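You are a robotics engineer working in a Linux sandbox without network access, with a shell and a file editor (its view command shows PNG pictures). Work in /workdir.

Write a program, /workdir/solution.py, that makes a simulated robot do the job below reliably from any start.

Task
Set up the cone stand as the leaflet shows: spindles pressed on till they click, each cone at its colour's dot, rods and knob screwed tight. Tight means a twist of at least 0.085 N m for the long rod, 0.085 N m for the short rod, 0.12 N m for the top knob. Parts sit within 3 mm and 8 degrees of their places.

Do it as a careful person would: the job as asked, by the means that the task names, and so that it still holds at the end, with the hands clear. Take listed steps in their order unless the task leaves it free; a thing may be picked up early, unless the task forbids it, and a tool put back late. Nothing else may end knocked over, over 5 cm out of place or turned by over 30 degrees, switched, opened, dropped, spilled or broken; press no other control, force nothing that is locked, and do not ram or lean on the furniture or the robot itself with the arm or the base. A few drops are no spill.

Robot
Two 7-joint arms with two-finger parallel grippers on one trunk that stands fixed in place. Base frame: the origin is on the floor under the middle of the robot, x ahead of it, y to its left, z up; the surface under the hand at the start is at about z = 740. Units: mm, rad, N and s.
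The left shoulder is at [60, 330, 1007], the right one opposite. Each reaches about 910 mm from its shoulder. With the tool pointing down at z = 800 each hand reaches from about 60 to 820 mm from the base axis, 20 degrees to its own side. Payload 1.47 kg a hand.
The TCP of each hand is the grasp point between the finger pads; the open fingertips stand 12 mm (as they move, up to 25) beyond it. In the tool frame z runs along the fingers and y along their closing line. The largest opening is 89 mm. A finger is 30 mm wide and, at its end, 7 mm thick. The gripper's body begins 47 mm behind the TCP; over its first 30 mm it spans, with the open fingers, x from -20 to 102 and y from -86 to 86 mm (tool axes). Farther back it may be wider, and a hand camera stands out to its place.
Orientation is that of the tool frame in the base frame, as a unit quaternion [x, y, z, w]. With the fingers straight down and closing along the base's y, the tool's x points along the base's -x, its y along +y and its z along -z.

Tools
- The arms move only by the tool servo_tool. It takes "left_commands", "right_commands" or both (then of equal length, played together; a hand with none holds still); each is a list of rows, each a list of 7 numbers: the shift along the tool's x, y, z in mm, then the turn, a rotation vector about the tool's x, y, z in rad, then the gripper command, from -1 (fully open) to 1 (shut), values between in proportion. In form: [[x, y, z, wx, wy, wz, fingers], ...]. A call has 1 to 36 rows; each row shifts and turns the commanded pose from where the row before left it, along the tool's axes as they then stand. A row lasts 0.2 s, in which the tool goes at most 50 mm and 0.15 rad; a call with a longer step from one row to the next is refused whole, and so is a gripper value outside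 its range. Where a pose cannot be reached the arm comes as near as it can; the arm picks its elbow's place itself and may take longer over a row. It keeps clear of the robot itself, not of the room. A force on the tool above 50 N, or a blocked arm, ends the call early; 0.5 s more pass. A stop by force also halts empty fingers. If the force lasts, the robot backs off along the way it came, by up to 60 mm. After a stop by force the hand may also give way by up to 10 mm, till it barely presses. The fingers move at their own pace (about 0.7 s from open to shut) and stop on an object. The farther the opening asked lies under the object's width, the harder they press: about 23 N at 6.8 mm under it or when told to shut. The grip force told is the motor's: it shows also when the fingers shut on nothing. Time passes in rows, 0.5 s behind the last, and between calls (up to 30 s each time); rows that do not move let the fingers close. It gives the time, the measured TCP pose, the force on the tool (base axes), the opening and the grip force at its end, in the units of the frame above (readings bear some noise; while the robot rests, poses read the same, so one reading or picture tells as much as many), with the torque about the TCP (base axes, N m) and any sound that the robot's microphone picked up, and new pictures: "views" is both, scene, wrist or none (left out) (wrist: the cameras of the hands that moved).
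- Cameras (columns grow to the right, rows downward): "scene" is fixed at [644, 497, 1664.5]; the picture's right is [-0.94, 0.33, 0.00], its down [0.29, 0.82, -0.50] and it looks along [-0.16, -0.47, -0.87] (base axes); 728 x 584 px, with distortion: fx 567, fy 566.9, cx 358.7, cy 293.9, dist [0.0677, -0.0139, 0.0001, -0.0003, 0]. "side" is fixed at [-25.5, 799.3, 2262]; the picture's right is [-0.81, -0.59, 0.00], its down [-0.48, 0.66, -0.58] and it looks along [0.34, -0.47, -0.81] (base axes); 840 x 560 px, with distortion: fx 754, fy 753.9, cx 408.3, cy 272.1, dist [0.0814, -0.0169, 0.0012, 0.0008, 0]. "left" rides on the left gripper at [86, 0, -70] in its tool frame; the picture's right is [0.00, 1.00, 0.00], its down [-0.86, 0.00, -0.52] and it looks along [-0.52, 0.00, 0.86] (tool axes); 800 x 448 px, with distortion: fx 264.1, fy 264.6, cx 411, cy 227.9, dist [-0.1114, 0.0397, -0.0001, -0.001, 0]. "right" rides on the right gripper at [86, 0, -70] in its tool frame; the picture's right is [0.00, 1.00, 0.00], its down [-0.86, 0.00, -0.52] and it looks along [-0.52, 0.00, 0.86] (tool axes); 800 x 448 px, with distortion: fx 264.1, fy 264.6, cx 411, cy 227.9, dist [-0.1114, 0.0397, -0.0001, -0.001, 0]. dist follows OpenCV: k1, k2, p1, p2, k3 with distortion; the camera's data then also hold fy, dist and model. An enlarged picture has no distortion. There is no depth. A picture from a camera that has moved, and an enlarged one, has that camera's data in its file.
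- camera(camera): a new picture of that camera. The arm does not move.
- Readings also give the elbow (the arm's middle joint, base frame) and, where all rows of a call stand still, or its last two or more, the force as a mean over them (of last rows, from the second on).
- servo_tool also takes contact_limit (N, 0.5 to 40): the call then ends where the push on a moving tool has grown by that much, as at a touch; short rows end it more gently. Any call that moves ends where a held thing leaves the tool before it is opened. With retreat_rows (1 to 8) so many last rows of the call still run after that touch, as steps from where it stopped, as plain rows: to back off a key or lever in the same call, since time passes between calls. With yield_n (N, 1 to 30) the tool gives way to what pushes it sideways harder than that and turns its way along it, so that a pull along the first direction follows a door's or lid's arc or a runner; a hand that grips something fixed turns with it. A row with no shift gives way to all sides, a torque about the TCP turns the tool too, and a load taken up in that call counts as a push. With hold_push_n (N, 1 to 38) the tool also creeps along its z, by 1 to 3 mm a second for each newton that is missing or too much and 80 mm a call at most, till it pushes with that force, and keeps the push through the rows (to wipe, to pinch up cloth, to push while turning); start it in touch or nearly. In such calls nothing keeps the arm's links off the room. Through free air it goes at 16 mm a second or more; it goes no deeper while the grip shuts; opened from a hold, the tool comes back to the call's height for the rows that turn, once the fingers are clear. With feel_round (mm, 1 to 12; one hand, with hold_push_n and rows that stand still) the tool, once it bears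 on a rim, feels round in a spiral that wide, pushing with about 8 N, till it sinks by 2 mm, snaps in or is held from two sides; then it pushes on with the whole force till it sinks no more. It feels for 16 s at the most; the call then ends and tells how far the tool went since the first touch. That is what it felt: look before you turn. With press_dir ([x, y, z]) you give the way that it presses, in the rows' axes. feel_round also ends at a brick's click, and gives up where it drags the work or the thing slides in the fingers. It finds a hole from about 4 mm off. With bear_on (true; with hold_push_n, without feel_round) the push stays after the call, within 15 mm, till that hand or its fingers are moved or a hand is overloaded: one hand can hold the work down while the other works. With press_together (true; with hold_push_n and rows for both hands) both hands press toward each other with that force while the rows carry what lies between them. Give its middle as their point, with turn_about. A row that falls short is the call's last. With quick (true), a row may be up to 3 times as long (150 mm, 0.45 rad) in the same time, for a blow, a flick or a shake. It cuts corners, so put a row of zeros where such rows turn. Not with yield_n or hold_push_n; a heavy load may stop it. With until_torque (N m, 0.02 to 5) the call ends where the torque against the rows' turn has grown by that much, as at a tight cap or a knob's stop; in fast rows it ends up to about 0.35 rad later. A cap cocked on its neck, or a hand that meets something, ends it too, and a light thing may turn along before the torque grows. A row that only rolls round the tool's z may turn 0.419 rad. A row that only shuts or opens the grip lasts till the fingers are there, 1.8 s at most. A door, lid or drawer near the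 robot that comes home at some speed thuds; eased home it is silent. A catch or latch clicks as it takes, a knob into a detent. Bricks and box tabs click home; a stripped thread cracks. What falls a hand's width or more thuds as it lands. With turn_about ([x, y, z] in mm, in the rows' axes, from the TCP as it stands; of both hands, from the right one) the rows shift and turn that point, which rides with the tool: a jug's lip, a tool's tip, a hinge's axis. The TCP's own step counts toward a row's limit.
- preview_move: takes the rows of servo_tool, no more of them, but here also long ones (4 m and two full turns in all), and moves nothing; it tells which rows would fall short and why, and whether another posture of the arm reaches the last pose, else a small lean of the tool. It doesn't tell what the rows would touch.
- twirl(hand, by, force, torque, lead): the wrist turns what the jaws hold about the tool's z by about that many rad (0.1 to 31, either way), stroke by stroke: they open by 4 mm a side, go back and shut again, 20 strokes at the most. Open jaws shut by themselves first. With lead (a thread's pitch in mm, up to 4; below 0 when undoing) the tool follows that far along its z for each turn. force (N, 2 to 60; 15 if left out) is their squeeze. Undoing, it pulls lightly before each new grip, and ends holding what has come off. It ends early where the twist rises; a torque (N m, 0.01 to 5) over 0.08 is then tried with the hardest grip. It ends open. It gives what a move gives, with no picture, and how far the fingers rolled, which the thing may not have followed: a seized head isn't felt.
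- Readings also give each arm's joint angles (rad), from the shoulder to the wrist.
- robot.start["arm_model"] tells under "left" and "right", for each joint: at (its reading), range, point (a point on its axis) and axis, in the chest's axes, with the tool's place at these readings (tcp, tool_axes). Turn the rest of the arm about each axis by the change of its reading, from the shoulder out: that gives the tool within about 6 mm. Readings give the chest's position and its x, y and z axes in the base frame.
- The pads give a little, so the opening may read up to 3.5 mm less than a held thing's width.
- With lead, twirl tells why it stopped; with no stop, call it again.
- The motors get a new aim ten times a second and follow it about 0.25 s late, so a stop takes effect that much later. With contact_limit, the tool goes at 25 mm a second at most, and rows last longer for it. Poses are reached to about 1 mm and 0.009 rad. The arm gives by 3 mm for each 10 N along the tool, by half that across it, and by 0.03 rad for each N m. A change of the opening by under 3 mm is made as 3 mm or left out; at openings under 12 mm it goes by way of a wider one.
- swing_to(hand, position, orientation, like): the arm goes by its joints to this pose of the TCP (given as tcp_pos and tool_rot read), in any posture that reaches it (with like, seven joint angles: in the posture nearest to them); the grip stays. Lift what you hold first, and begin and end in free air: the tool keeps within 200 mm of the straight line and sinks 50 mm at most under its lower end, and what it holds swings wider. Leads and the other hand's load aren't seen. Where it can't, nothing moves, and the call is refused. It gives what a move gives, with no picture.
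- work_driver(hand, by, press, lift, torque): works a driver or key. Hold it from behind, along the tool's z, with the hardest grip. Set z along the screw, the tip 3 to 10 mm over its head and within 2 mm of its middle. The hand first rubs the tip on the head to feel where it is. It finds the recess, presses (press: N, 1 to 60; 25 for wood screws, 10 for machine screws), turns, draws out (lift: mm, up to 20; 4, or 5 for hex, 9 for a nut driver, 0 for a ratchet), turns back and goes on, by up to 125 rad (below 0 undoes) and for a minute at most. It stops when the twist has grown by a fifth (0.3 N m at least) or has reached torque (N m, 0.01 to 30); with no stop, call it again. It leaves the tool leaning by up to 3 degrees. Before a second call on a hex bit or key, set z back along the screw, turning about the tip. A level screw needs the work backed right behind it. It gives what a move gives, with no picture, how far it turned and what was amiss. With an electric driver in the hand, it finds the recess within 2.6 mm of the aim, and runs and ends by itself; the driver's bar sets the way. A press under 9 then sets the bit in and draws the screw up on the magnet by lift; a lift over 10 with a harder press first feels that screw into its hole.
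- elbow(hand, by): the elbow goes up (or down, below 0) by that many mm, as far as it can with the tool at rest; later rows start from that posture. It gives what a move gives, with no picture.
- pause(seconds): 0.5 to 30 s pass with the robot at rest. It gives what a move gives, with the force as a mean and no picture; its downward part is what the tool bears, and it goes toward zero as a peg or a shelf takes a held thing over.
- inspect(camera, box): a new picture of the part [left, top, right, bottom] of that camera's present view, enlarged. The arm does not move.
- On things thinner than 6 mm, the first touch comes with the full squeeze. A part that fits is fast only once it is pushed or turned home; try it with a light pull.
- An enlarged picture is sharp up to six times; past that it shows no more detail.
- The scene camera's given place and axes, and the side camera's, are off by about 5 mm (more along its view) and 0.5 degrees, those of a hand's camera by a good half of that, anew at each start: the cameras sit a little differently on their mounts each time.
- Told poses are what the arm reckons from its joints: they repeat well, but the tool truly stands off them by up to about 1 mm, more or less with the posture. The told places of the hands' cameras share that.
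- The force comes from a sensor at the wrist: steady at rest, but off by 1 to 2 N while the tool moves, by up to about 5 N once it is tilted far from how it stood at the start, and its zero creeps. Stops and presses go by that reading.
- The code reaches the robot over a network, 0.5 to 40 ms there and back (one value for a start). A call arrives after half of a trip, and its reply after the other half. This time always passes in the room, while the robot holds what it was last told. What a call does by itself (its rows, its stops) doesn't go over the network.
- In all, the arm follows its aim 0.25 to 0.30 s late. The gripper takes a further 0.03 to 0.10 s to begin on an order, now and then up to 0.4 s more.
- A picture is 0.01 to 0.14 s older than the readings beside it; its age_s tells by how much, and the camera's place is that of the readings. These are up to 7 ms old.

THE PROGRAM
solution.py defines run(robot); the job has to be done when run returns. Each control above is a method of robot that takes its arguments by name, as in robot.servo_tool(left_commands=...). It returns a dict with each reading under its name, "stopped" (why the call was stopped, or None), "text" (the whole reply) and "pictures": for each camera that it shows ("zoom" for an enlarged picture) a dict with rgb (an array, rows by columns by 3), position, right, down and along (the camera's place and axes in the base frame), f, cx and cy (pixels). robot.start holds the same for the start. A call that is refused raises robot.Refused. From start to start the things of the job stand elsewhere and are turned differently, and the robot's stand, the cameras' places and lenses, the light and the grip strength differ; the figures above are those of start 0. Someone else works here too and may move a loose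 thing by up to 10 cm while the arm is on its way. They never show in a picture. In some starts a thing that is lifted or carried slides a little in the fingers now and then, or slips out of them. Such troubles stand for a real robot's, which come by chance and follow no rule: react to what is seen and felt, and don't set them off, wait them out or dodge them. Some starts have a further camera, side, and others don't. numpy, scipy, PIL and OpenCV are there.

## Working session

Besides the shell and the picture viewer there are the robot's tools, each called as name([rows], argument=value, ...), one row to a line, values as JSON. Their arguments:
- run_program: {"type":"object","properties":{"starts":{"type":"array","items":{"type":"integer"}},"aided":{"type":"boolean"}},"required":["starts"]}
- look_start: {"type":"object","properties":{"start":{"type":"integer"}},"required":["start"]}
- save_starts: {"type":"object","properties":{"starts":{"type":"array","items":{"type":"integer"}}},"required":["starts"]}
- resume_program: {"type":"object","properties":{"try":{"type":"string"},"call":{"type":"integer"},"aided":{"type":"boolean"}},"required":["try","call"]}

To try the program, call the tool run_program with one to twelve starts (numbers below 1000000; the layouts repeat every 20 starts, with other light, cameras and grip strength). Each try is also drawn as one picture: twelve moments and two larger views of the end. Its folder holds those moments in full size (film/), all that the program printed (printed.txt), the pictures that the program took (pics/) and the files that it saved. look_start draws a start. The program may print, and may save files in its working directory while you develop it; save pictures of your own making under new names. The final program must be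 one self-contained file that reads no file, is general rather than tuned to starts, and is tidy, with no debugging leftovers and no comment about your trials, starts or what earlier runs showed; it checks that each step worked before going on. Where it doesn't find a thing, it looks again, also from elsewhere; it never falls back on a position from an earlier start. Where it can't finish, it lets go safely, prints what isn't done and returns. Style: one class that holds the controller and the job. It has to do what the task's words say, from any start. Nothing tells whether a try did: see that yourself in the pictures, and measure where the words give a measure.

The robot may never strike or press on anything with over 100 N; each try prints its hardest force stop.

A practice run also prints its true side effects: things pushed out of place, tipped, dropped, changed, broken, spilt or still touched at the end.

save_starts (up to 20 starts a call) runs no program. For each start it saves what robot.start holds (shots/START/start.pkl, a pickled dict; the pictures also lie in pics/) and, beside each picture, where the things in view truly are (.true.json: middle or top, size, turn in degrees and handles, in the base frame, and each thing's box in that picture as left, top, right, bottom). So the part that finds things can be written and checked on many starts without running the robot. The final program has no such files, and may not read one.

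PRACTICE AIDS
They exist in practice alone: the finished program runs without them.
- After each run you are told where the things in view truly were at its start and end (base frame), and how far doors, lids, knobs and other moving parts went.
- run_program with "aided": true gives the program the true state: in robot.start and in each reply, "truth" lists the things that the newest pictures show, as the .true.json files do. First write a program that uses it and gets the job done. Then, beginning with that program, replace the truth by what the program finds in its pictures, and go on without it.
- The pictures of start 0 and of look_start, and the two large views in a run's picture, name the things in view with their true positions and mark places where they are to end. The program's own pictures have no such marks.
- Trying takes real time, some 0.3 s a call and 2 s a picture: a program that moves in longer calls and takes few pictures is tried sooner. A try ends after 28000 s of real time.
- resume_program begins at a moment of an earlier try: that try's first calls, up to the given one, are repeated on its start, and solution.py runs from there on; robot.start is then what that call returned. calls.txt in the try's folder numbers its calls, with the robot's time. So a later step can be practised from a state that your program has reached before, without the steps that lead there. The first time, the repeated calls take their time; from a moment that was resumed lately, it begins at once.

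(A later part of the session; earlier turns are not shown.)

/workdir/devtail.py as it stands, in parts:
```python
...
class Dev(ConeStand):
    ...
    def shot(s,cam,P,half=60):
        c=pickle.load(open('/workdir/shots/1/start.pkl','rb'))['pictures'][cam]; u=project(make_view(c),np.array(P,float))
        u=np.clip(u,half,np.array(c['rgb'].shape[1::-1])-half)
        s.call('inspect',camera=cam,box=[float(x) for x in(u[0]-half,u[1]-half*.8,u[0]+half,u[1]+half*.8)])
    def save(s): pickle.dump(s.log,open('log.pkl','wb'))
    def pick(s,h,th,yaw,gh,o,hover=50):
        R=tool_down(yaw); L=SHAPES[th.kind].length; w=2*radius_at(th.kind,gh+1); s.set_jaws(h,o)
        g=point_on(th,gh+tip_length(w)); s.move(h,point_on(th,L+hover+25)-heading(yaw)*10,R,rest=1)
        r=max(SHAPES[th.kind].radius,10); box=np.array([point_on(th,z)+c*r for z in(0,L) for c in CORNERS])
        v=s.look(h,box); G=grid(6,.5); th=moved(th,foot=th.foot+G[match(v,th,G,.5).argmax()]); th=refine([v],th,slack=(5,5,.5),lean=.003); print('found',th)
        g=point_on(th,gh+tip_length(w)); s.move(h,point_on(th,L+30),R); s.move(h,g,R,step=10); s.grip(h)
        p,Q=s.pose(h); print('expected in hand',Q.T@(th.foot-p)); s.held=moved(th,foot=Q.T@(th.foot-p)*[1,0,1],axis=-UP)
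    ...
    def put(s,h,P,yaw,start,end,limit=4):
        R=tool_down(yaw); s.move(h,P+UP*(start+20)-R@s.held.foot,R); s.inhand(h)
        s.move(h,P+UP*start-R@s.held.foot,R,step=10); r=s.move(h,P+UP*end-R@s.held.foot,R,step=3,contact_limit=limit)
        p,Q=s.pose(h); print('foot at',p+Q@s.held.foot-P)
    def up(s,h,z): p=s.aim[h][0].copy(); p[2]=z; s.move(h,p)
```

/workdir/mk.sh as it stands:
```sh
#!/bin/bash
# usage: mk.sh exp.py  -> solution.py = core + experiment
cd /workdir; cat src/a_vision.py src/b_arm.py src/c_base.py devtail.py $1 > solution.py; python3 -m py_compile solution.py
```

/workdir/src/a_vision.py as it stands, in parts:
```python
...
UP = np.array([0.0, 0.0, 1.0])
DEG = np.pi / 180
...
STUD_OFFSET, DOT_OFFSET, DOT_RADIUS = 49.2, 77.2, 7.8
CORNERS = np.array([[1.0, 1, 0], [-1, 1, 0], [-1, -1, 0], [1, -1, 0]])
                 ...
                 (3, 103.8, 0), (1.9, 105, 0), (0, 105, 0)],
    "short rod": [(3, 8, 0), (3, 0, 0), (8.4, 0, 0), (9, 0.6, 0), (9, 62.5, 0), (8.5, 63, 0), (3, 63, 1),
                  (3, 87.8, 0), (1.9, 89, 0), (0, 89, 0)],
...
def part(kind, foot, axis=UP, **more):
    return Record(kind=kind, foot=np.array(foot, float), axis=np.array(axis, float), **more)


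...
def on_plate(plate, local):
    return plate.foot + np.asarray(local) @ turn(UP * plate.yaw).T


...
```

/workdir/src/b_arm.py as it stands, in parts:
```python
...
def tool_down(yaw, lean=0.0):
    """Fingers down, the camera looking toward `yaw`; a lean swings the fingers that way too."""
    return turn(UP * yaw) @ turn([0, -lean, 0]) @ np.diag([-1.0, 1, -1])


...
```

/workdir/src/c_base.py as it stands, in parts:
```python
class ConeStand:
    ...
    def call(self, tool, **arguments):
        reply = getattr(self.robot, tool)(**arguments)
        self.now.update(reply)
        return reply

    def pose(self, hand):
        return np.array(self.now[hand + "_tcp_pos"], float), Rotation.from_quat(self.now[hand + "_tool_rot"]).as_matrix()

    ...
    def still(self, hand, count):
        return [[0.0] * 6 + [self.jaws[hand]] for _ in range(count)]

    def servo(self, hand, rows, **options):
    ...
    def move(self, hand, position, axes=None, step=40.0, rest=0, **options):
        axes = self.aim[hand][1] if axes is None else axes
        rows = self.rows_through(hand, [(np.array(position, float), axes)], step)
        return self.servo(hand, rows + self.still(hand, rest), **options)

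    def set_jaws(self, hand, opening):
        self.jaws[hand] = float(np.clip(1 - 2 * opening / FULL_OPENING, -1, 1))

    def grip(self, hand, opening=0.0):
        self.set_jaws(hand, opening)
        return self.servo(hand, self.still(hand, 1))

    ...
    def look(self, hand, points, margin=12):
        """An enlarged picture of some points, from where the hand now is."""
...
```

View /workdir/pics/a.png

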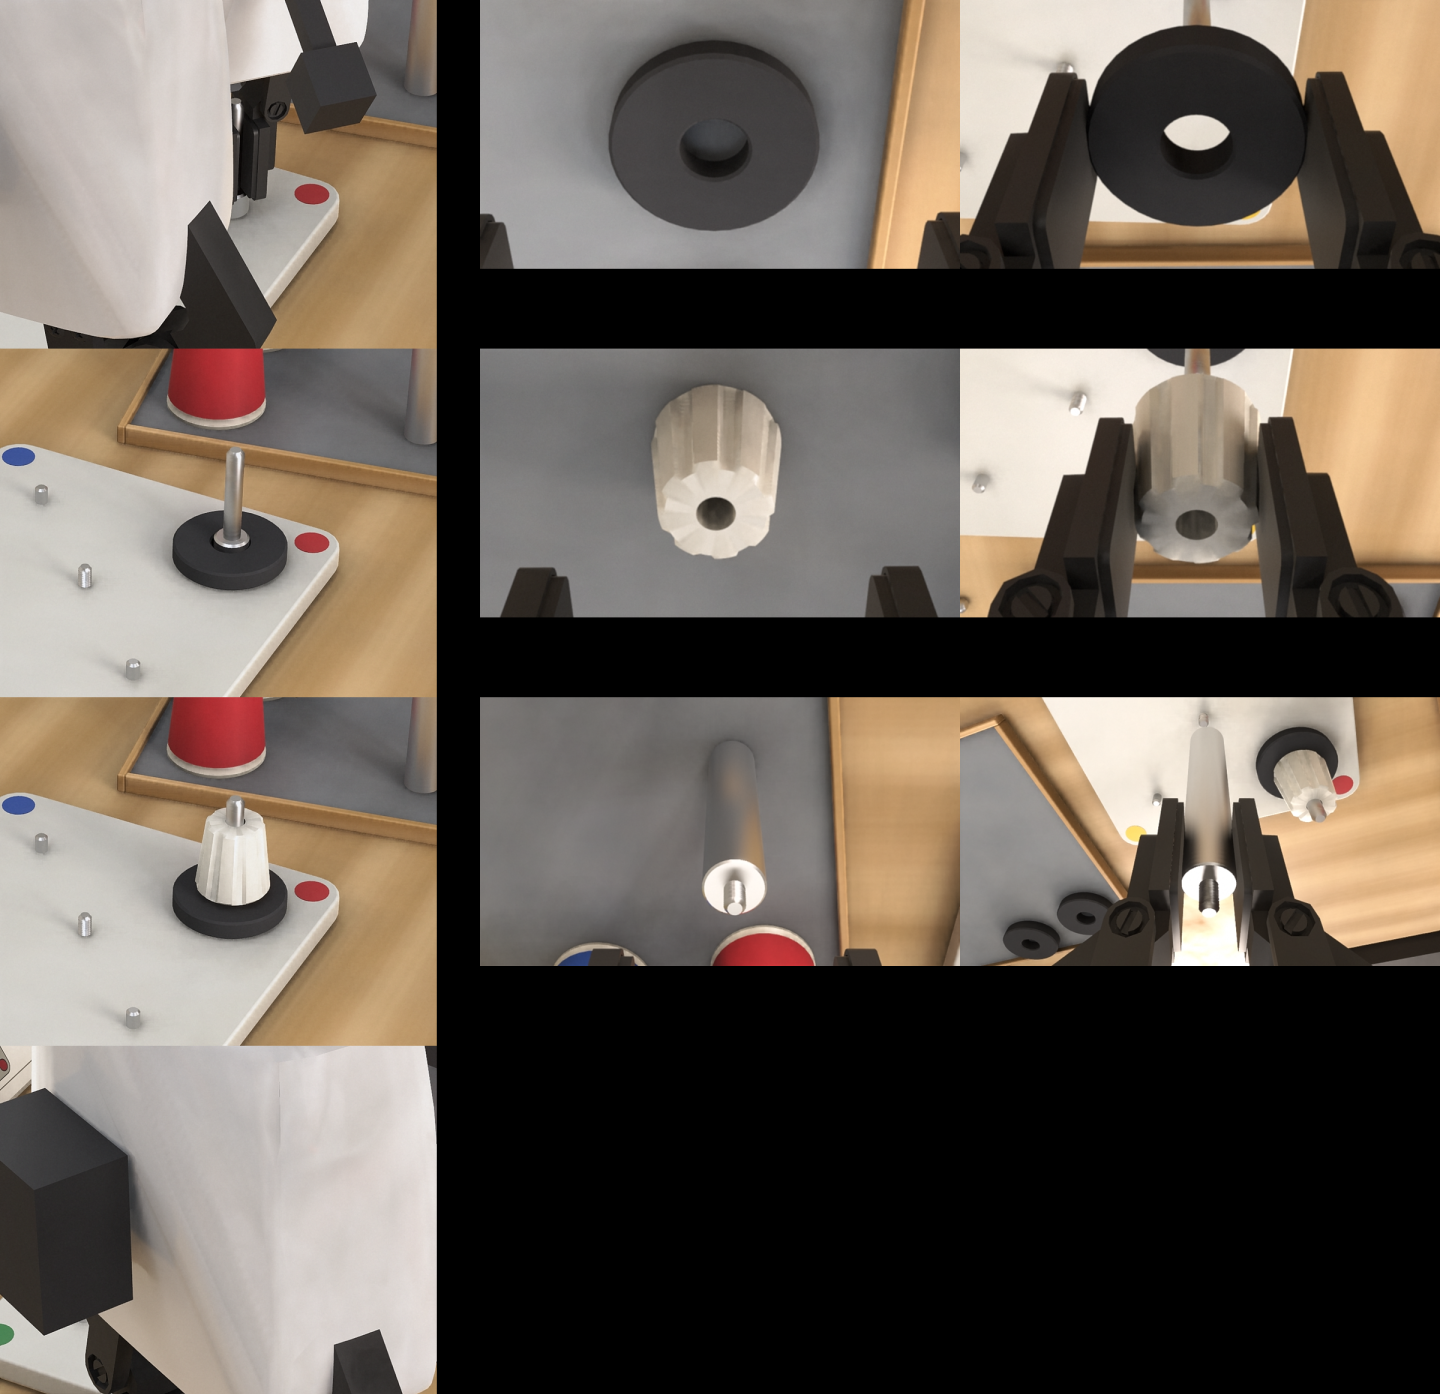

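```bash
cd /workdir; cat > e2.py <<'E'
def run(robot):
    d=Dev(robot); h='right'
    print(d.now['right_joint angles'])
    d.servo(h,d.still(h,4),hold_push_n=4)
    for k in range(4):
        r=d.servo(h,[[0,0,0,0,0,.2,1.0]]*6,hold_push_n=4,until_torque=.06)
        print(d.now['right_joint angles'][6])
    for k in range(3):
        r=d.call('twirl',hand=h,by=12.0,force=20,torque=.07,lead=1.0)
        print(d.now['right_joint angles'][6])
    d.save()
E
./mk.sh e2.py
```

```text
(no output)
```

resume_program(try="008_start1", call=101, aided=true)

```text
start 1: the program ran to its end; ended at 211 s after 8 calls; force stops 0; side effects: cone rod is still touched; picture: runs/009_start1/film.png
truly, at the start (base frame, mm): cone stand base middle [504.0, -31.0, 752.0], turned -93.0 degrees; cone pad middle [354.0, 370.0, 750.0], turned -90.0 degrees; cone holder middle [446.0, 389.0, 763.0], turned -126.0 degrees; yellow thread cone middle [534.0, -363.0, 793.0], turned -82.0 degrees; cone pad middle [354.0, 292.0, 750.0], turned -90.0 degrees; cone holder middle [598.0, 275.0, 757.0], turned -140.0 degrees; red thread cone middle [514.0, -209.0, 793.0], turned -82.0 degrees; cone pad middle [336.0, 207.0, 750.0], turned 85.0 degrees; cone holder middle [611.0, 187.0, 757.0], turned 45.0 degrees; green thread cone middle [545.0, -441.0, 793.0], turned -82.0 degrees; cone pad middle [354.0, 136.0, 750.0], turned -90.0 degrees; cone holder middle [445.0, 153.0, 763.0], turned 100.0 degrees; blue thread cone middle [524.0, -286.0, 793.0], turned -82.0 degrees; thread guide ring middle [395.0, -413.0, 755.0], turned -82.0 degrees; cone spindle middle [521.0, 375.0, 752.0], turned 1.0 degrees; cone spindle middle [492.0, 322.0, 752.0], turned 109.0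 degrees
truly, at the end (base frame, mm): cone stand base middle [503.0, -31.0, 752.0], turned -93.0 degrees; cone pad middle [354.0, 370.0, 750.0], turned -90.0 degrees; cone holder middle [446.0, 389.0, 763.0], turned -126.0 degrees; yellow thread cone middle [534.0, -363.0, 793.0], turned -82.0 degrees; cone pad middle [453.0, -78.0, 758.0], turned -90.0 degrees; cone holder middle [598.0, 275.0, 757.0], turned -140.0 degrees; red thread cone middle [514.0, -209.0, 793.0], turned -82.0 degrees; cone pad middle [336.0, 207.0, 750.0], turned 85.0 degrees; cone holder middle [611.0, 187.0, 757.0], turned 45.0 degrees; green thread cone middle [545.0, -441.0, 793.0], turned -82.0 degrees; cone pad middle [354.0, 136.0, 750.0], turned -90.0 degrees; cone holder middle [452.0, -78.0, 783.0], turned 100.0 degrees; blue thread cone middle [524.0, -286.0, 793.0], turned -82.0 degrees; thread guide ring middle [395.0, -413.0, 755.0], turned -82.0 degrees; cone spindle middle [521.0, 375.0, 752.0], turned 0.0 degrees; cone spindle middle [492.0, 322.0, 752.0], turned 109.0 degrees
[1.585, 0.721, -1.185, 1.885, 0.764, 1.08, 0.436]
1 servo r [504.7, -31.5, 856.5] F [0.6, 0.8, 4.8] T [-0.05, 0.11, 0.02] o 17.6 27.5 t 128.9 rt 0.9
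2 servo r [503.8, -32.2, 856.3] F [0.0, 0.7, 2.3] T [-0.09, 0.08, 0.02] o 17.6 27.7 t 130.9 rt 1.4
1.559
3 servo r [503.4, -31.3, 856.0] F [-3.9, 0.3, 3.6] T [-0.06, 0.05, 0.01] o 17.6 27.8 t 132.7 rt 1.3
2.695
4 servo r [503.1, -31.0, 855.8] F [-1.4, 1.8, 2.5] T [0.05, 0.08, -0.01] o 17.6 27.9 t 134.2 rt 1.4 right hand out of reach, approached as far as the arm can: row 3 (row 3: joint 7 at its end (1 is at the shoulder); short by 0.0 mm and 0.105 rad)
3.081
5 servo r [503.1, -31.0, 855.8] F [-1.4, 1.8, 2.6] T [0.05, 0.1, -0.01] o 17.6 28.1 t 135.0 rt 0.5 right hand out of reach, approached as far as the arm can: row 1 (row 1: joint 7 at its end (1 is at the shoulder); short by 0.0 mm and 0.192 rad)
3.081
6 twirl r [503.1, -31.0, 855.8] F [0.3, 0.3, -0.1] T [-0.05, 0.05, -0.01] o 17.6 27.8 t 161.6 rt 9.8 fingers rolled: 0.035 strokes: 5 stopped: the arm has no room for the strokes
3.081
7 twirl r [503.1, -30.9, 855.8] F [0.4, 0.2, -0.2] T [-0.02, 0.05, -0.02] o 17.6 28.0 t 186.6 rt 10.0 fingers rolled: 0.035 strokes: 5 stopped: the arm has no room for the strokes
3.081
8 twirl r [503.1, -30.9, 855.8] F [0.5, 0.1, 0.0] T [-0.01, 0.05, -0.02] o 17.6 27.8 t 211.3 rt 9.9 fingers rolled: 0.035 strokes: 5 stopped: the arm has no room for the strokes
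3.081
```

```bash
cd /workdir; cat > e2.py <<'E'
def run(robot):
    d=Dev(robot); h='right'
    d.servo(h,d.still(h,4),hold_push_n=4)
    d.servo(h,[[0,0,0,0,0,.2,1.0]]*12,hold_push_n=4,until_torque=.06,turn_about=[-1.2,0.,0.])
    for k in range(9):
        d.grip(h,26)
        j=d.now['right_joint angles'][6]; n=int((j+2.9)/.4)
        p,R=d.aim[h]; 
        d.servo(h,[[0,0,0,0,0,-.4,d.jaws[h]]]*n)
        d.move(h,np.r_[d.plate.foot[:2],p[2]])
        d.grip(h)
        j=d.now['right_joint angles'][6]; n=int((2.9-j)/.2)
        r=d.servo(h,[[0,0,0,0,0,.2,1.0]]*n,hold_push_n=3,until_torque=.06)
        print(d.now['right_joint angles'][6])
        if r['stopped']: break
    for k in range(8):
        d.servo(h,[[0,0,0,0,0,.03,1.0]]+d.still(h,2))
    d.save()
E
./mk.sh e2.py
```

```text
(no output)
```

resume_program(try="008_start1", call=101, aided=true)

```text
start 1: the program ran to its end; ended at 231 s after 45 calls; force stops 0; side effects: cone rod is still touched; picture: runs/010_start1/film.png
truly, at the start (base frame, mm): cone stand base middle [504.0, -31.0, 752.0], turned -93.0 degrees; cone pad middle [354.0, 370.0, 750.0], turned -90.0 degrees; cone holder middle [446.0, 389.0, 763.0], turned -126.0 degrees; yellow thread cone middle [534.0, -363.0, 793.0], turned -82.0 degrees; cone pad middle [354.0, 292.0, 750.0], turned -90.0 degrees; cone holder middle [598.0, 275.0, 757.0], turned -140.0 degrees; red thread cone middle [514.0, -209.0, 793.0], turned -82.0 degrees; cone pad middle [336.0, 207.0, 750.0], turned 85.0 degrees; cone holder middle [611.0, 187.0, 757.0], turned 45.0 degrees; green thread cone middle [545.0, -441.0, 793.0], turned -82.0 degrees; cone pad middle [354.0, 136.0, 750.0], turned -90.0 degrees; cone holder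 middle [445.0, 153.0, 763.0], turned 100.0 degrees; blue thread cone middle [524.0, -286.0, 793.0], turned -82.0 degrees; thread guide ring middle [395.0, -413.0, 755.0], turned -82.0 degrees; cone spindle middle [521.0, 375.0, 752.0], turned 1.0 degrees; cone spindle middle [492.0, 322.0, 752.0], turned 109.0 degrees
truly, at the end (base frame, mm): cone stand base middle [504.0, -31.0, 752.0], turned -93.0 degrees; cone pad middle [354.0, 370.0, 750.0], turned -90.0 degrees; cone holder middle [446.0, 389.0, 763.0], turned -126.0 degrees; yellow thread cone middle [534.0, -363.0, 793.0], turned -82.0 degrees; cone pad middle [453.0, -78.0, 758.0], turned -90.0 degrees; cone holder middle [598.0, 275.0, 757.0], turned -140.0 degrees; red thread cone middle [514.0, -209.0, 793.0], turned -82.0 degrees; cone pad middle [336.0, 207.0, 750.0], turned 85.0 degrees; cone holder middle [611.0, 187.0, 757.0], turned 45.0 degrees; cone pad middle [354.0, 136.0, 750.0], turned -90.0 degrees; cone holder middle [452.0, -78.0, 783.0], turned 100.0 degrees; blue thread cone middle [524.0, -286.0, 793.0], turned -82.0 degrees; thread guide ring middle [395.0, -413.0, 755.0], turned -82.0 degrees; cone spindle middle [521.0, 375.0, 752.0], turned 0.0 degrees; cone spindle middle [492.0, 322.0, 752.0], turned 109.0 degrees; cone spindle middle [452.0, -78.0, 783.0], turned -149.0 degrees
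.3, 847.6] F [0.8, -0.2, 2.7] T [0.01, 0.04, 0.0] o 17.6 28.3 t 182.1 rt 6.0
2.494
23 servo r [503.4, -32.4, 846.5] F [0.6, 0.2, 0.0] T [-0.03, 0.08, -0.01] o 25.6 0.1 t 183.1 rt 0.6
24 servo r [503.2, -31.5, 846.4] F [0.5, 0.2, -0.3] T [-0.02, 0.06, -0.01] o 25.6 0.1 t 186.3 rt 0.9
25 servo r [503.4, -31.7, 846.3] F [0.3, 0.0, -0.1] T [0.0, 0.03, -0.01] o 25.6 0.1 t 187.0 rt 0.2
26 servo r [503.4, -31.9, 846.3] F [0.1, -0.3, 0.0] T [-0.03, 0.03, -0.01] o 17.9 28.0 t 188.0 rt 0.5
27 servo r [503.9, -32.1, 845.4] F [0.3, 0.3, 2.2] T [-0.05, 0.08, 0.01] o 17.9 27.8 t 195.8 rt 5.9
2.545
28 servo r [503.7, -32.5, 844.2] F [0.3, 0.0, -0.5] T [0.0, 0.03, 0.0] o 25.6 0.0 t 196.8 rt 0.7
29 servo r [504.0, -31.4, 844.5] F [0.4, 0.0, -0.3] T [0.01, 0.03, 0.0] o 25.6 0.0 t 199.9 rt 0.9
30 servo r [503.7, -31.4, 844.4] F [0.1, 0.0, -0.5] T [0.01, 0.01, 0.0] o 25.6 0.1 t 200.7 rt 0.3
31 servo r [503.7, -31.8, 844.5] F [0.2, 0.1, -0.4] T [-0.04, 0.02, -0.01] o 17.9 28.5 t 201.7 rt 0.5
32 servo r [503.9, -31.9, 843.8] F [0.2, 0.0, 3.0] T [0.05, 0.02, 0.01] o 17.9 27.8 t 209.1 rt 6.0
2.581
33 servo r [504.1, -32.1, 842.5] F [0.6, 0.2, 0.0] T [-0.01, 0.06, 0.0] o 25.6 0.1 t 210.0 rt 0.7
34 servo r [503.6, -31.9, 842.1] F [0.7, -0.1, -0.2] T [0.02, 0.08, 0.0] o 25.6 0.0 t 213.2 rt 0.9
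35 servo r [503.5, -31.6, 842.2] F [0.6, -0.1, -0.3] T [0.02, 0.06, 0.0] o 25.6 0.1 t 214.0 rt 0.3
36 servo r [503.5, -31.9, 842.3] F [0.8, -0.1, -0.1] T [-0.01, 0.1, 0.0] o 17.6 28.2 t 214.9 rt 0.5
37 servo r [503.8, -32.2, 841.8] F [0.8, 0.8, 0.4] T [0.0, 0.05, -0.1] o 17.6 27.9 t 221.4 rt 5.5 stopped in row 24 (right hand): the torque grew by the amount asked; the commanded pose is now the measured one
1.855
38 servo r [503.8, -32.2, 841.8] F [0.6, 0.0, 0.4] T [0.0, 0.02, 0.1] o 17.6 28.2 t 222.6 rt 1.0
39 servo r [503.8, -32.2, 841.8] F [0.7, -0.1, 0.1] T [-0.01, 0.07, 0.1] o 17.6 27.8 t 223.7 rt 0.8
40 servo r [503.8, -32.2, 841.8] F [0.5, 0.0, 0.2] T [-0.01, 0.07, 0.11] o 17.6 27.7 t 224.9 rt 0.8
41 servo r [503.8, -32.2, 841.8] F [0.2, -0.1, 0.0] T [0.02, 0.03, 0.12] o 17.6 28.0 t 226.1 rt 0.7
42 servo r [503.8, -32.2, 841.8] F [0.3, -0.1, -0.2] T [0.03, 0.05, 0.13] o 17.6 27.7 t 227.2 rt 0.7
43 servo r [503.7, -32.2, 841.8] F [0.4, 0.2, -0.1] T [0.0, 0.06, 0.11] o 17.6 28.0 t 228.4 rt 0.7
44 servo r [503.7, -32.2, 841.8] F [0.4, -0.2, 0.1] T [0.02, 0.05, 0.14] o 17.6 28.4 t 229.6 rt 0.7
45 servo r [503.7, -32.2, 841.8] F [0.7, -0.2, 0.0] T [0.01, 0.08, 0.06] o 17.6 28.1 t 230.8 rt 0.7
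```

```bash
cd /workdir; cat runs/010_start1/printed.txt | cut -c1-260
```

```text
1 servo r [504.7, -31.5, 856.5] F [0.4, 0.8, 4.8] T [-0.04, 0.09, 0.02] o 17.6 27.5 t 128.9 rt 0.9
2 servo r [503.0, -31.7, 856.0] F [1.5, 1.5, 3.2] T [-0.01, -0.01, 0.0] o 17.6 27.7 t 131.9 rt 2.4
3 servo r [502.9, -31.8, 856.0] F [0.5, 0.4, 0.0] T [-0.06, 0.08, 0.0] o 25.6 0.0 t 133.3 rt 0.6
4 servo r [501.9, -32.1, 855.0] F [0.5, 0.2, -0.3] T [-0.02, 0.07, 0.0] o 25.6 0.0 t 136.5 rt 0.9
5 servo r [503.7, -31.7, 855.0] F [0.4, 0.1, -0.2] T [-0.01, 0.05, 0.0] o 25.6 0.1 t 137.2 rt 0.5
6 servo r [503.9, -31.5, 854.9] F [0.6, 0.7, 0.0] T [-0.02, 0.03, 0.0] o 17.9 27.6 t 138.2 rt 0.5
7 servo r [503.9, -31.4, 854.3] F [-0.7, 0.7, 3.9] T [-0.09, 0.15, 0.02] o 17.9 27.6 t 144.4 rt 4.5
2.398
8 servo r [503.8, -31.5, 854.2] F [0.5, 0.5, -0.1] T [-0.08, 0.08, 0.0] o 25.6 0.0 t 145.8 rt 0.8
9 servo r [503.0, -31.6, 852.7] F [0.4, 0.1, -0.3] T [-0.02, 0.05, 0.0] o 25.6 0.2 t 148.9 rt 0.9
10 servo r [503.6, -32.1, 852.7] F [0.4, 0.4, 0.0] T [-0.05, 0.05, 0.0] o 25.6 0.1 t 149.7 rt 0.2
11 servo r [503.6, -31.6, 852.9] F [1.1, 1.9, -0.2] T [0.01, 0.03, 0.02] o 17.9 27.7 t 150.7 rt 0.4
12 servo r [504.0, -31.7, 851.9] F [0.0, 0.7, 2.1] T [0.04, 0.06, 0.0] o 17.9 27.9 t 156.5 rt 4.2
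2.489
13 servo r [503.6, -32.4, 850.3] F [0.3, 0.3, -0.2] T [-0.04, 0.05, 0.0] o 25.6 0.1 t 157.4 rt 0.6
14 servo r [503.4, -32.3, 850.5] F [0.4, 0.3, -0.3] T [-0.04, 0.06, 0.0] o 25.6 0.0 t 160.7 rt 0.9
15 servo r [503.5, -32.2, 850.5] F [0.4, 0.2, 0.0] T [-0.03, 0.06, 0.0] o 25.6 0.1 t 161.5 rt 0.2
16 servo r [503.7, -31.6, 850.6] F [1.1, 1.6, -0.3] T [0.03, 0.05, 0.0] o 17.6 28.0 t 162.5 rt 0.5
17 servo r [504.0, -31.7, 849.8] F [-0.4, 0.6, 2.5] T [-0.06, 0.06, 0.02] o 17.6 27.4 t 168.2 rt 4.4
2.594
18 servo r [503.9, -32.0, 848.4] F [0.3, 0.2, -0.1] T [-0.03, 0.04, 0.0] o 25.6 0.0 t 169.2 rt 0.6
19 servo r [503.0, -32.1, 848.0] F [0.2, 0.4, -0.2] T [-0.04, 0.03, 0.0] o 25.6 0.0 t 172.4 rt 0.9
20 servo r [503.1, -32.0, 848.3] F [0.3, 0.2, -0.2] T [-0.03, 0.04, 0.0] o 25.6 0.1 t 173.2 rt 0.2
21 servo r [503.2, -31.7, 848.3] F [0.7, 1.0, -0.4] T [0.04, 0.03, -0.01] o 17.6 27.5 t 174.1 rt 0.5
22 servo r [503.7, -32.3, 847.6] F [0.8, -0.2, 2.7] T [0.01, 0.04, 0.0] o 17.6 28.3 t 182.1 rt 6.0
2.494
23 servo r [503.4, -32.4, 846.5] F [0.6, 0.2, 0.0] T [-0.03, 0.08, -0.01] o 25.6 0.1 t 183.1 rt 0.6
24 servo r [503.2, -31.5, 846.4] F [0.5, 0.2, -0.3] T [-0.02, 0.06, -0.01] o 25.6 0.1 t 186.3 rt 0.9
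25 servo r [503.4, -31.7, 846.3] F [0.3, 0.0, -0.1] T [0.0, 0.03, -0.01] o 25.6 0.1 t 187.0 rt 0.2
26 servo r [503.4, -31.9, 846.3] F [0.1, -0.3, 0.0] T [-0.03, 0.03, -0.01] o 17.9 28.0 t 188.0 rt 0.5
27 servo r [503.9, -32.1, 845.4] F [0.3, 0.3, 2.2] T [-0.05, 0.08, 0.01] o 17.9 27.8 t 195.8 rt 5.9
2.545
28 servo r [503.7, -32.5, 844.2] F [0.3, 0.0, -0.5] T [0.0, 0.03, 0.0] o 25.6 0.0 t 196.8 rt 0.7
29 servo r [504.0, -31.4, 844.5] F [0.4, 0.0, -0.3] T [0.01, 0.03, 0.0] o 25.6 0.0 t 199.9 rt 0.9
30 servo r [503.7, -31.4, 844.4] F [0.1, 0.0, -0.5] T [0.01, 0.01, 0.0] o 25.6 0.1 t 200.7 rt 0.3
31 servo r [503.7, -31.8, 844.5] F [0.2, 0.1, -0.4] T [-0.04, 0.02, -0.01] o 17.9 28.5 t 201.7 rt 0.5
32 servo r [503.9, -31.9, 843.8] F [0.2, 0.0, 3.0] T [0.05, 0.02, 0.01] o 17.9 27.8 t 209.1 rt 6.0
2.581
33 servo r [504.1, -32.1, 842.5] F [0.6, 0.2, 0.0] T [-0.01, 0.06, 0.0] o 25.6 0.1 t 210.0 rt 0.7
34 servo r [503.6, -31.9, 842.1] F [0.7, -0.1, -0.2] T [0.02, 0.08, 0.0] o 25.6 0.0 t 213.2 rt 0.9
35 servo r [503.5, -31.6, 842.2] F [0.6, -0.1, -0.3] T [0.02, 0.06, 0.0] o 25.6 0.1 t 214.0 rt 0.3
36 servo r [503.5, -31.9, 842.3] F [0.8, -0.1, -0.1] T [-0.01, 0.1, 0.0] o 17.6 28.2 t 214.9 rt 0.5
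37 servo r [503.8, -32.2, 841.8] F [0.8, 0.8, 0.4] T [0.0, 0.05, -0.1] o 17.6 27.9 t 221.4 rt 5.5 stopped in row 24 (right hand): the torque grew by the amount asked; the commanded pose is now the measured one
1.855
38 servo r [503.8, -32.2, 841.8] F [0.6, 0.0, 0.4] T [0.0, 0.02, 0.1] o 17.6 28.2 t 222.6 rt 1.0
39 servo r [503.8, -32.2, 841.8] F [0.7, -0.1, 0.1] T [-0.01, 0.07, 0.1] o 17.6 27.8 t 223.7 rt 0.8
40 servo r [503.8, -32.2, 841.8] F [0.5, 0.0, 0.2] T [-0.01, 0.07, 0.11] o 17.6 27.7 t 224.9 rt 0.8
41 servo r [503.8, -32.2, 841.8] F [0.2, -0.1, 0.0] T [0.02, 0.03, 0.12] o 17.6 28.0 t 226.1 rt 0.7
42 servo r [503.8, -32.2, 841.8] F [0.3, -0.1, -0.2] T [0.03, 0.05, 0.13] o 17.6 27.7 t 227.2 rt 0.7
43 servo r [503.7, -32.2, 841.8] F [0.4, 0.2, -0.1] T [0.0, 0.06, 0.11] o 17.6 28.0 t 228.4 rt 0.7
44 servo r [503.7, -32.2, 841.8] F [0.4, -0.2, 0.1] T [0.02, 0.05, 0.14] o 17.6 28.4 t 229.6 rt 0.7
45 servo r [503.7, -32.2, 841.8] F [0.7, -0.2, 0.0] T [0.01, 0.08, 0.06] o 17.6 28.1 t 230.8 rt 0.7
```

```bash
cd /workdir; cat > e2.py <<'E'
def run(robot):
    d=Dev(robot); h='right'
    r=d.servo(h,[[0,0,0,0,0,.2,1.0]]*20,hold_push_n=3,until_torque=.06)
    for k in range(40):
        r=robot.servo_tool(right_commands=[[0,0,0,0,0,.04,1.0]]+d.still(h,1),views='none')
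        r2=robot.pause(seconds=.5)
        print(k,r['right_joint angles'][6],r['right_ft_torque'],r2['right_ft_torque'],r['right_ft_force'],r['right_opening'],r['right_grip_force'], 'heard' in r['text'])
    print(r['text']); print(r2['text'])
    d.grip(h,26); print(robot.pause(seconds=.5)['right_ft_torque'])
E
./mk.sh e2.py
```

```text
(no output)
```

resume_program(try="010_start1", call=137, aided=true)

```text
start 1: the program ran to its end; ended at 303 s after 83 calls; force stops 0; side effects: none; picture: runs/011_start1/film.png
truly, at the start (base frame, mm): cone stand base middle [504.0, -31.0, 752.0], turned -93.0 degrees; cone pad middle [354.0, 370.0, 750.0], turned -90.0 degrees; cone holder middle [446.0, 389.0, 763.0], turned -126.0 degrees; yellow thread cone middle [534.0, -363.0, 793.0], turned -82.0 degrees; cone pad middle [354.0, 292.0, 750.0], turned -90.0 degrees; cone holder middle [598.0, 275.0, 757.0], turned -140.0 degrees; red thread cone middle [514.0, -209.0, 793.0], turned -82.0 degrees; cone pad middle [336.0, 207.0, 750.0], turned 85.0 degrees; cone holder middle [611.0, 187.0, 757.0], turned 45.0 degrees; green thread cone middle [545.0, -441.0, 793.0], turned -82.0 degrees; cone pad middle [354.0, 136.0, 750.0], turned -90.0 degrees; cone holder middle [445.0, 153.0, 763.0], turned 100.0 degrees; blue thread cone middle [524.0, -286.0, 793.0], turned -82.0 degrees; thread guide ring middle [395.0, -413.0, 755.0], turned -82.0 degrees; cone spindle middle [521.0, 375.0, 752.0], turned 1.0 degrees; cone spindle middle [492.0, 322.0, 752.0], turned 109.0 degrees
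truly, at the end (base frame, mm): cone stand base middle [504.0, -31.0, 752.0], turned -93.0 degrees; cone pad middle [354.0, 370.0, 750.0], turned -90.0 degrees; cone holder middle [446.0, 389.0, 763.0], turned -126.0 degrees; yellow thread cone middle [534.0, -363.0, 793.0], turned -82.0 degrees; cone pad middle [453.0, -78.0, 758.0], turned -90.0 degrees; cone holder middle [598.0, 275.0, 757.0], turned -140.0 degrees; red thread cone middle [514.0, -209.0, 793.0], turned -82.0 degrees; cone pad middle [336.0, 207.0, 750.0], turned 85.0 degrees; cone holder middle [611.0, 187.0, 757.0], turned 45.0 degrees; cone pad middle [354.0, 136.0, 750.0], turned -90.0 degrees; cone holder middle [452.0, -78.0, 783.0], turned 100.0 degrees; blue thread cone middle [524.0, -286.0, 793.0], turned -82.0 degrees; thread guide ring middle [395.0, -413.0, 755.0], turned -82.0 degrees; cone spindle middle [521.0, 375.0, 752.0], turned 0.0 degrees; cone spindle middle [492.0, 322.0, 752.0], turned 109.0 degrees; cone spindle middle [452.0, -78.0, 783.0], turned -149.0 degrees
2, 0.02] [2.5, 1.3, 2.3] 17.9 27.9 False
30 2.637 [-0.05, 0.06, 0.17] [-0.06, 0.04, 0.16] [3.7, 1.8, 2.1] 17.9 27.7 False
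31 2.67 [0.02, 0.01, 0.13] [0.02, 0.02, 0.13] [3.2, 0.9, 2.3] 17.9 27.8 False
32 2.714 [0.0, 0.07, 0.12] [0.03, 0.09, 0.1] [2.1, 0.6, 3.2] 17.9 28.1 False
33 2.751 [-0.04, 0.11, 0.14] [-0.04, 0.1, 0.09] [1.4, 0.7, 3.7] 17.6 28.1 False
34 2.784 [0.04, 0.08, 0.16] [0.01, 0.08, 0.15] [1.1, 0.4, 3.5] 17.6 27.8 False
35 2.822 [0.0, 0.08, 0.2] [0.0, 0.07, 0.16] [1.1, 0.3, 3.8] 17.6 28.1 False
36 2.859 [0.02, 0.07, 0.23] [0.01, 0.05, 0.18] [1.3, -0.2, 3.7] 17.6 27.8 False
37 2.899 [0.0, 0.03, 0.21] [0.01, 0.04, 0.19] [1.2, -0.1, 3.8] 17.9 27.9 False
38 2.932 [-0.04, 0.05, 0.19] [-0.03, 0.07, 0.19] [1.3, 0.6, 3.8] 17.9 27.9 False
39 2.976 [-0.05, 0.05, 0.18] [-0.06, 0.05, 0.15] [0.9, 0.7, 3.5] 17.9 28.0 False
clock: 299.5
left_tcp_pos: [329.4, 349.5, 999.6]
left_tool_rot: [-0.499, 0.866, 0.002, 0.001]
left_ft_force: [0.1, 0.3, 0.1]
left_ft_torque: [-0.05, 0.02, 0.0]
left_opening: 43.9
left_grip_force: 0.0
left_joint angles: [0.604, -0.855, -0.499, 2.546, -0.379, 1.4, -1.766]
left_elbow: [-82.9, 459.0, 1234.0]
right_tcp_pos: [503.6, -31.9, 841.0]
right_tool_rot: [-0.293, 0.956, 0.0, 0.001]
right_ft_force: [0.9, 0.7, 3.5]
right_ft_torque: [-0.05, 0.05, 0.18]
right_opening: 17.9
right_grip_force: 28.0
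right_joint angles: [1.021, 0.403, -0.466, 1.946, 0.237, 0.845, 2.976]
right_elbow: [162.9, -208.1, 1258.1]
right joints allow a turn about the tool's z of: [0.524, -6.283]
chest position: [-0.1, -0.0, 1006.9]
chest axes: [[1.0, 0.0, 0.0], [0.0, 1.0, 0.0], [0.0, 0.0, 1.0]]
clock: 300.6
left_tcp_pos: [329.4, 349.5, 999.6]
left_tool_rot: [-0.499, 0.866, 0.002, 0.001]
left_ft_force: [0.2, 0.2, 0.1]
left_mean force: [0.15, 0.26, 0.15]
left_ft_torque: [-0.04, 0.03, 0.0]
left_opening: 43.9
left_grip_force: 0.0
left_joint angles: [0.604, -0.855, -0.499, 2.546, -0.379, 1.4, -1.766]
left_elbow: [-82.9, 459.0, 1234.0]
right_tcp_pos: [503.6, -31.9, 841.0]
right_tool_rot: [-0.293, 0.956, 0.0, 0.001]
right_ft_force: [1.0, 0.9, 3.4]
right_mean force: [1.04, 0.75, 3.49]
right_ft_torque: [-0.06, 0.05, 0.15]
right_opening: 17.9
right_grip_force: 27.7
right_joint angles: [1.021, 0.403, -0.466, 1.946, 0.237, 0.845, 2.976]
right_elbow: [162.9, -208.1, 1258.1]
chest position: [-0.1, -0.0, 1006.9]
chest axes: [[1.0, 0.0, 0.0], [0.0, 1.0, 0.0], [0.0, 0.0, 1.0]]
2 servo r [503.4, -32.0, 839.8] F [0.4, 0.0, 0.2] T [0.0, 0.05, 0.0] o 25.6 0.1 t 301.5 rt 0.3
[0.01, 0.05, 0.0]
```

```bash
cd /workdir; head -24 runs/011_start1/printed.txt | cut -c1-260
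```

```text
1 servo r [504.4, -32.3, 841.6] F [1.7, -0.4, 3.7] T [-0.05, 0.12, 0.01] o 17.6 27.6 t 220.7 rt 5.5
0 1.511 [-0.04, 0.15, 0.02] [-0.03, 0.15, 0.02] [0.0, -1.4, 4.5] 17.6 27.9 False
1 1.548 [-0.03, 0.1, 0.02] [-0.02, 0.11, 0.02] [-0.4, -1.4, 4.7] 17.6 27.9 False
2 1.592 [-0.01, 0.14, 0.02] [-0.01, 0.14, 0.01] [-0.2, -1.6, 4.9] 17.6 27.8 False
3 1.623 [0.0, 0.06, 0.01] [-0.03, 0.04, -0.01] [1.2, -0.7, 3.9] 17.6 27.6 False
4 1.667 [-0.03, 0.1, 0.02] [-0.03, 0.11, 0.02] [-0.4, -1.6, 4.6] 17.6 27.4 False
5 1.7 [0.01, 0.1, 0.03] [0.01, 0.12, 0.03] [-0.5, -1.7, 4.8] 17.6 28.1 False
6 1.737 [0.0, 0.11, 0.05] [-0.01, 0.1, 0.04] [-0.7, -1.5, 4.6] 17.6 27.7 False
7 1.778 [-0.03, 0.09, 0.06] [-0.04, 0.1, 0.05] [-0.8, -1.3, 4.6] 17.6 27.8 False
8 1.813 [-0.01, 0.09, 0.07] [-0.02, 0.09, 0.06] [-0.6, -1.6, 4.7] 17.6 27.9 False
9 1.848 [-0.01, 0.09, 0.08] [0.01, 0.12, 0.08] [-0.5, -2.0, 4.7] 17.6 27.8 False
10 1.892 [-0.06, 0.08, 0.1] [-0.07, 0.08, 0.09] [-0.6, -1.7, 4.9] 17.6 28.2 False
11 1.927 [-0.06, 0.08, 0.12] [-0.08, 0.06, 0.1] [-0.8, -1.5, 4.8] 17.6 27.5 False
12 1.967 [-0.05, 0.07, 0.13] [-0.05, 0.08, 0.12] [-1.0, -1.5, 4.7] 17.6 28.5 False
13 1.998 [-0.02, 0.11, 0.14] [0.0, 0.1, 0.13] [-1.0, -0.5, 4.4] 17.6 27.7 False
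14 2.042 [0.02, 0.11, 0.15] [0.0, 0.13, 0.14] [-0.7, -1.0, 4.3] 17.6 28.5 False
15 2.073 [-0.05, 0.09, 0.16] [-0.04, 0.11, 0.14] [-0.8, -0.7, 4.4] 17.6 28.7 False
16 2.115 [-0.04, 0.12, 0.15] [-0.05, 0.1, 0.15] [-0.8, -0.5, 4.5] 17.6 28.0 False
17 2.147 [-0.04, 0.11, 0.23] [-0.03, 0.1, 0.19] [-0.9, -0.3, 4.4] 17.9 27.8 False
18 2.185 [-0.02, 0.08, 0.2] [-0.04, 0.08, 0.19] [-1.0, 0.1, 4.0] 17.9 27.7 False
19 2.227 [0.0, 0.08, 0.17] [-0.02, 0.09, 0.16] [-0.6, -0.3, 3.9] 17.9 27.9 False
20 2.262 [-0.01, 0.08, 0.16] [-0.02, 0.09, 0.16] [1.8, 0.7, 3.0] 17.9 27.6 False
21 2.302 [-0.02, 0.1, 0.13] [-0.01, 0.11, 0.13] [2.1, 0.9, 3.2] 17.9 27.7 False
22 2.34 [0.02, 0.1, 0.12] [0.01, 0.08, 0.12] [1.1, 1.7, 3.1] 17.9 27.3 False
```

```bash
cd /workdir; cat > e3.py <<'E'
def twist(d,h): return -(d.pose(h)[1][:,2]@np.array(d.now[h+'_ft_torque']))
def screw(d,h,c,o,target):
    j7=lambda: d.now[h+'_joint angles'][6]
    for k in range(12):
        n=int((2.9-j7())/.4)
        z=d.pose(h)[0][2]
        r=d.servo(h,[[0,0,0,0,0,.4,1.0]]*n,hold_push_n=3,until_torque=.04)
        print('j7',j7(),'sank',z-d.pose(h)[0][2])
        if r['stopped']: break
        z=d.pose(h)[0][2]+.3
        d.set_jaws(h,o); d.servo(h,d.still(h,1)); n=int((j7()+2.9)/.4)
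        p,R=d.aim[h]; rows=[[0,0,0,0,0,-.4,d.jaws[h]]]*n; d.servo(h,rows)
        d.move(h,np.r_[c[:2],z]); d.grip(h)
    for k in range(16):
        d.servo(h,[[0,0,0,0,0,.05,1.0]]+d.still(h,1)); t=twist(d,h); print('j7',j7(),t)
        if t>target: break
    d.grip(h,o)
def run(robot):
    d=Dev(robot); h='right'; c=d.plate.foot
    d.grip(h,30); d.up(h,930)
    d.pick(h,part('short rod',[330.4,-235.7,746]),60*DEG,38,36); d.up(h,960)
    d.put(h,c+UP*95,30*DEG,13,-1); print(d.now['right_joint angles'])
    screw(d,h,c,27,.12); d.up(h,1010)
    v=d.look(h,[c+UP*60,c+UP*190])
    d.move(h,[480,-200,1010],tool_down(90*DEG))
    d.pick(h,part('cone',[514,-209,746]),180*DEG,60,58); d.up(h,960)
    stud=on_plate(d.plate,CORNERS[2]*STUD_OFFSET)
    d.put(h,stud,90*DEG,62,5); d.grip(h,52); d.up(h,1000); d.shot('scene',stud+UP*20)
    d.pick(h,part('ring',[394,-414,746]),90*DEG,6,40); d.up(h,1000)
    d.put(h,c+UP*158,90*DEG,29,-2); d.shot('scene',c+UP*158)
    d.save()
E
./mk.sh e3.py
```

```text
(no output)
```

resume_program(try="010_start1", call=144, aided=true)

```text
start 1: the program ran to its end; ended at 331 s after 68 calls; force stops 0; side effects: cone ring is still touched; picture: runs/012_start1/film.png
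truly, at the start (base frame, mm): cone stand base middle [504.0, -31.0, 752.0], turned -93.0 degrees; cone pad middle [354.0, 370.0, 750.0], turned -90.0 degrees; cone holder middle [446.0, 389.0, 763.0], turned -126.0 degrees; yellow thread cone middle [534.0, -363.0, 793.0], turned -82.0 degrees; cone pad middle [354.0, 292.0, 750.0], turned -90.0 degrees; cone holder middle [598.0, 275.0, 757.0], turned -140.0 degrees; red thread cone middle [514.0, -209.0, 793.0], turned -82.0 degrees; cone pad middle [336.0, 207.0, 750.0], turned 85.0 degrees; cone holder middle [611.0, 187.0, 757.0], turned 45.0 degrees; green thread cone middle [545.0, -441.0, 793.0], turned -82.0 degrees; cone pad middle [354.0, 136.0, 750.0], turned -90.0 degrees; cone holder middle [445.0, 153.0, 763.0], turned 100.0 degrees; blue thread cone middle [524.0, -286.0, 793.0], turned -82.0 degrees; thread guide ring middle [395.0, -413.0, 755.0], turned -82.0 degrees; cone spindle middle [521.0, 375.0, 752.0], turned 1.0 degrees; cone spindle middle [492.0, 322.0, 752.0], turned 109.0 degrees
truly, at the end (base frame, mm): cone stand base middle [504.0, -32.0, 752.0], turned -93.0 degrees; cone pad middle [354.0, 370.0, 750.0], turned -90.0 degrees; cone holder middle [446.0, 389.0, 763.0], turned -126.0 degrees; yellow thread cone middle [534.0, -363.0, 793.0], turned -82.0 degrees; cone pad middle [453.0, -78.0, 758.0], turned -90.0 degrees; cone holder middle [598.0, 275.0, 757.0], turned -140.0 degrees; red thread cone middle [451.0, -79.0, 810.0], turned -172.0 degrees; cone pad middle [336.0, 207.0, 750.0], turned 85.0 degrees; cone holder middle [611.0, 187.0, 757.0], turned 45.0 degrees; cone pad middle [354.0, 136.0, 750.0], turned -90.0 degrees; blue thread cone middle [524.0, -286.0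, 793.0], turned -82.0 degrees; thread guide ring middle [503.0, -31.0, 924.0], turned -83.0 degrees; cone spindle middle [521.0, 375.0, 752.0], turned 0.0 degrees; cone spindle middle [492.0, 322.0, 752.0], turned 109.0 degrees; cone spindle middle [620.0, 132.0, 746.0], turned 125.0 degrees; long rod middle [504.0, -32.0, 807.0], turned 84.0 degrees
, foot=array([ 512.82, -209.48,  746.06]), axis=array([-0.,  0.,  1.]), score=0.9204786419868469)
47 servo r [512.6, -209.5, 870.5] F [0.5, 0.2, 0.4] T [-0.01, 0.07, 0.0] o 58.4 0.0 t 301.0 rt 0.3
48 servo r [512.5, -209.0, 830.5] F [0.8, 0.4, 0.3] T [-0.05, 0.1, 0.0] o 58.4 0.1 t 302.4 rt 0.3
49 servo r [512.6, -209.0, 830.5] F [0.6, 0.3, 0.4] T [-0.05, 0.07, 0.01] o 38.0 27.8 t 304.1 rt 0.8
expected in hand [ 0.05  0.81 84.44]
50 servo r [512.5, -209.4, 959.9] F [0.3, -0.2, -0.7] T [0.02, 0.01, -0.01] o 38.0 27.6 t 305.5 rt 0.6
51 servo r [452.0, -78.2, 920.6] F [0.6, 0.1, -0.6] T [-0.02, 0.07, 0.0] o 38.0 27.5 t 308.3 rt 1.0
in hand [ 0.26 -0.1  83.86] [ -0.09  -0.27 -57.3 ] 0.895778238773346
53 servo r [452.0, -78.9, 900.7] F [0.5, 0.2, -0.5] T [-0.01, 0.07, 0.0] o 38.0 27.9 t 309.6 rt 0.5
54 servo r [452.0, -78.0, 847.8] F [0.5, 0.0, 0.5] T [0.01, 0.06, -0.01] o 38.0 28.3 t 314.0 rt 1.9 stopped in row 19 (right hand): the force on the tool changed by as much as was asked; the commanded pose now lies on the row's line, as far along as the tool got
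foot at [0.19 0.22 9.56]
55 servo r [452.0, -78.0, 847.8] F [0.6, 0.0, 0.3] T [0.0, 0.08, 0.0] o 52.4 0.0 t 315.0 rt 0.3
56 servo r [452.7, -78.0, 999.6] F [1.0, -0.5, 0.3] T [0.06, 0.12, 0.0] o 52.4 0.2 t 316.4 rt 0.4
58 servo r [393.0, -425.2, 839.2] F [0.7, 0.4, 0.3] T [-0.05, 0.09, -0.01] o 40.4 0.1 t 319.2 rt 0.8
found namespace(kind='ring', foot=array([ 394.74, -414.14,  746.05]), axis=array([ 0., -0.,  1.]), score=0.958702027797699)
60 servo r [394.6, -414.3, 793.8] F [0.8, 0.1, 0.6] T [0.0, 0.1, 0.0] o 40.4 0.1 t 320.3 rt 0.3
61 servo r [394.3, -413.9, 777.7] F [0.7, 0.1, 0.1] T [-0.01, 0.09, 0.0] o 40.4 0.1 t 321.2 rt 0.3
62 servo r [394.2, -413.9, 777.7] F [0.7, 0.1, 0.3] T [-0.03, 0.1, 0.0] o 21.6 28.1 t 322.2 rt 0.4
expected in hand [ 0.28 -0.67 31.65]
63 servo r [394.9, -414.1, 1000.0] F [0.9, -0.2, 0.5] T [0.02, 0.12, -0.01] o 21.6 27.7 t 324.0 rt 0.8
64 servo r [504.3, -31.0, 992.3] F [0.8, 0.1, -0.6] T [0.0, 0.08, 0.0] o 21.6 27.7 t 326.6 rt 1.1
in hand [-0.97 -0.42 31.39] [  1.55   0.04 -57.28] 0.66213458776474
66 servo r [503.7, -32.2, 972.0] F [0.7, 0.2, -0.2] T [-0.02, 0.1, 0.0] o 21.6 27.5 t 327.6 rt 0.5
67 servo r [503.5, -31.9, 946.3] F [0.6, -0.2, 0.6] T [0.0, 0.07, 0.0] o 21.6 28.1 t 330.5 rt 1.6 stopped in row 11 (right hand): the force on the tool changed by as much as was asked; the commanded pose now lies on the row's line, as far along as the tool got
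foot at [-0.16  0.01  2.85]
```

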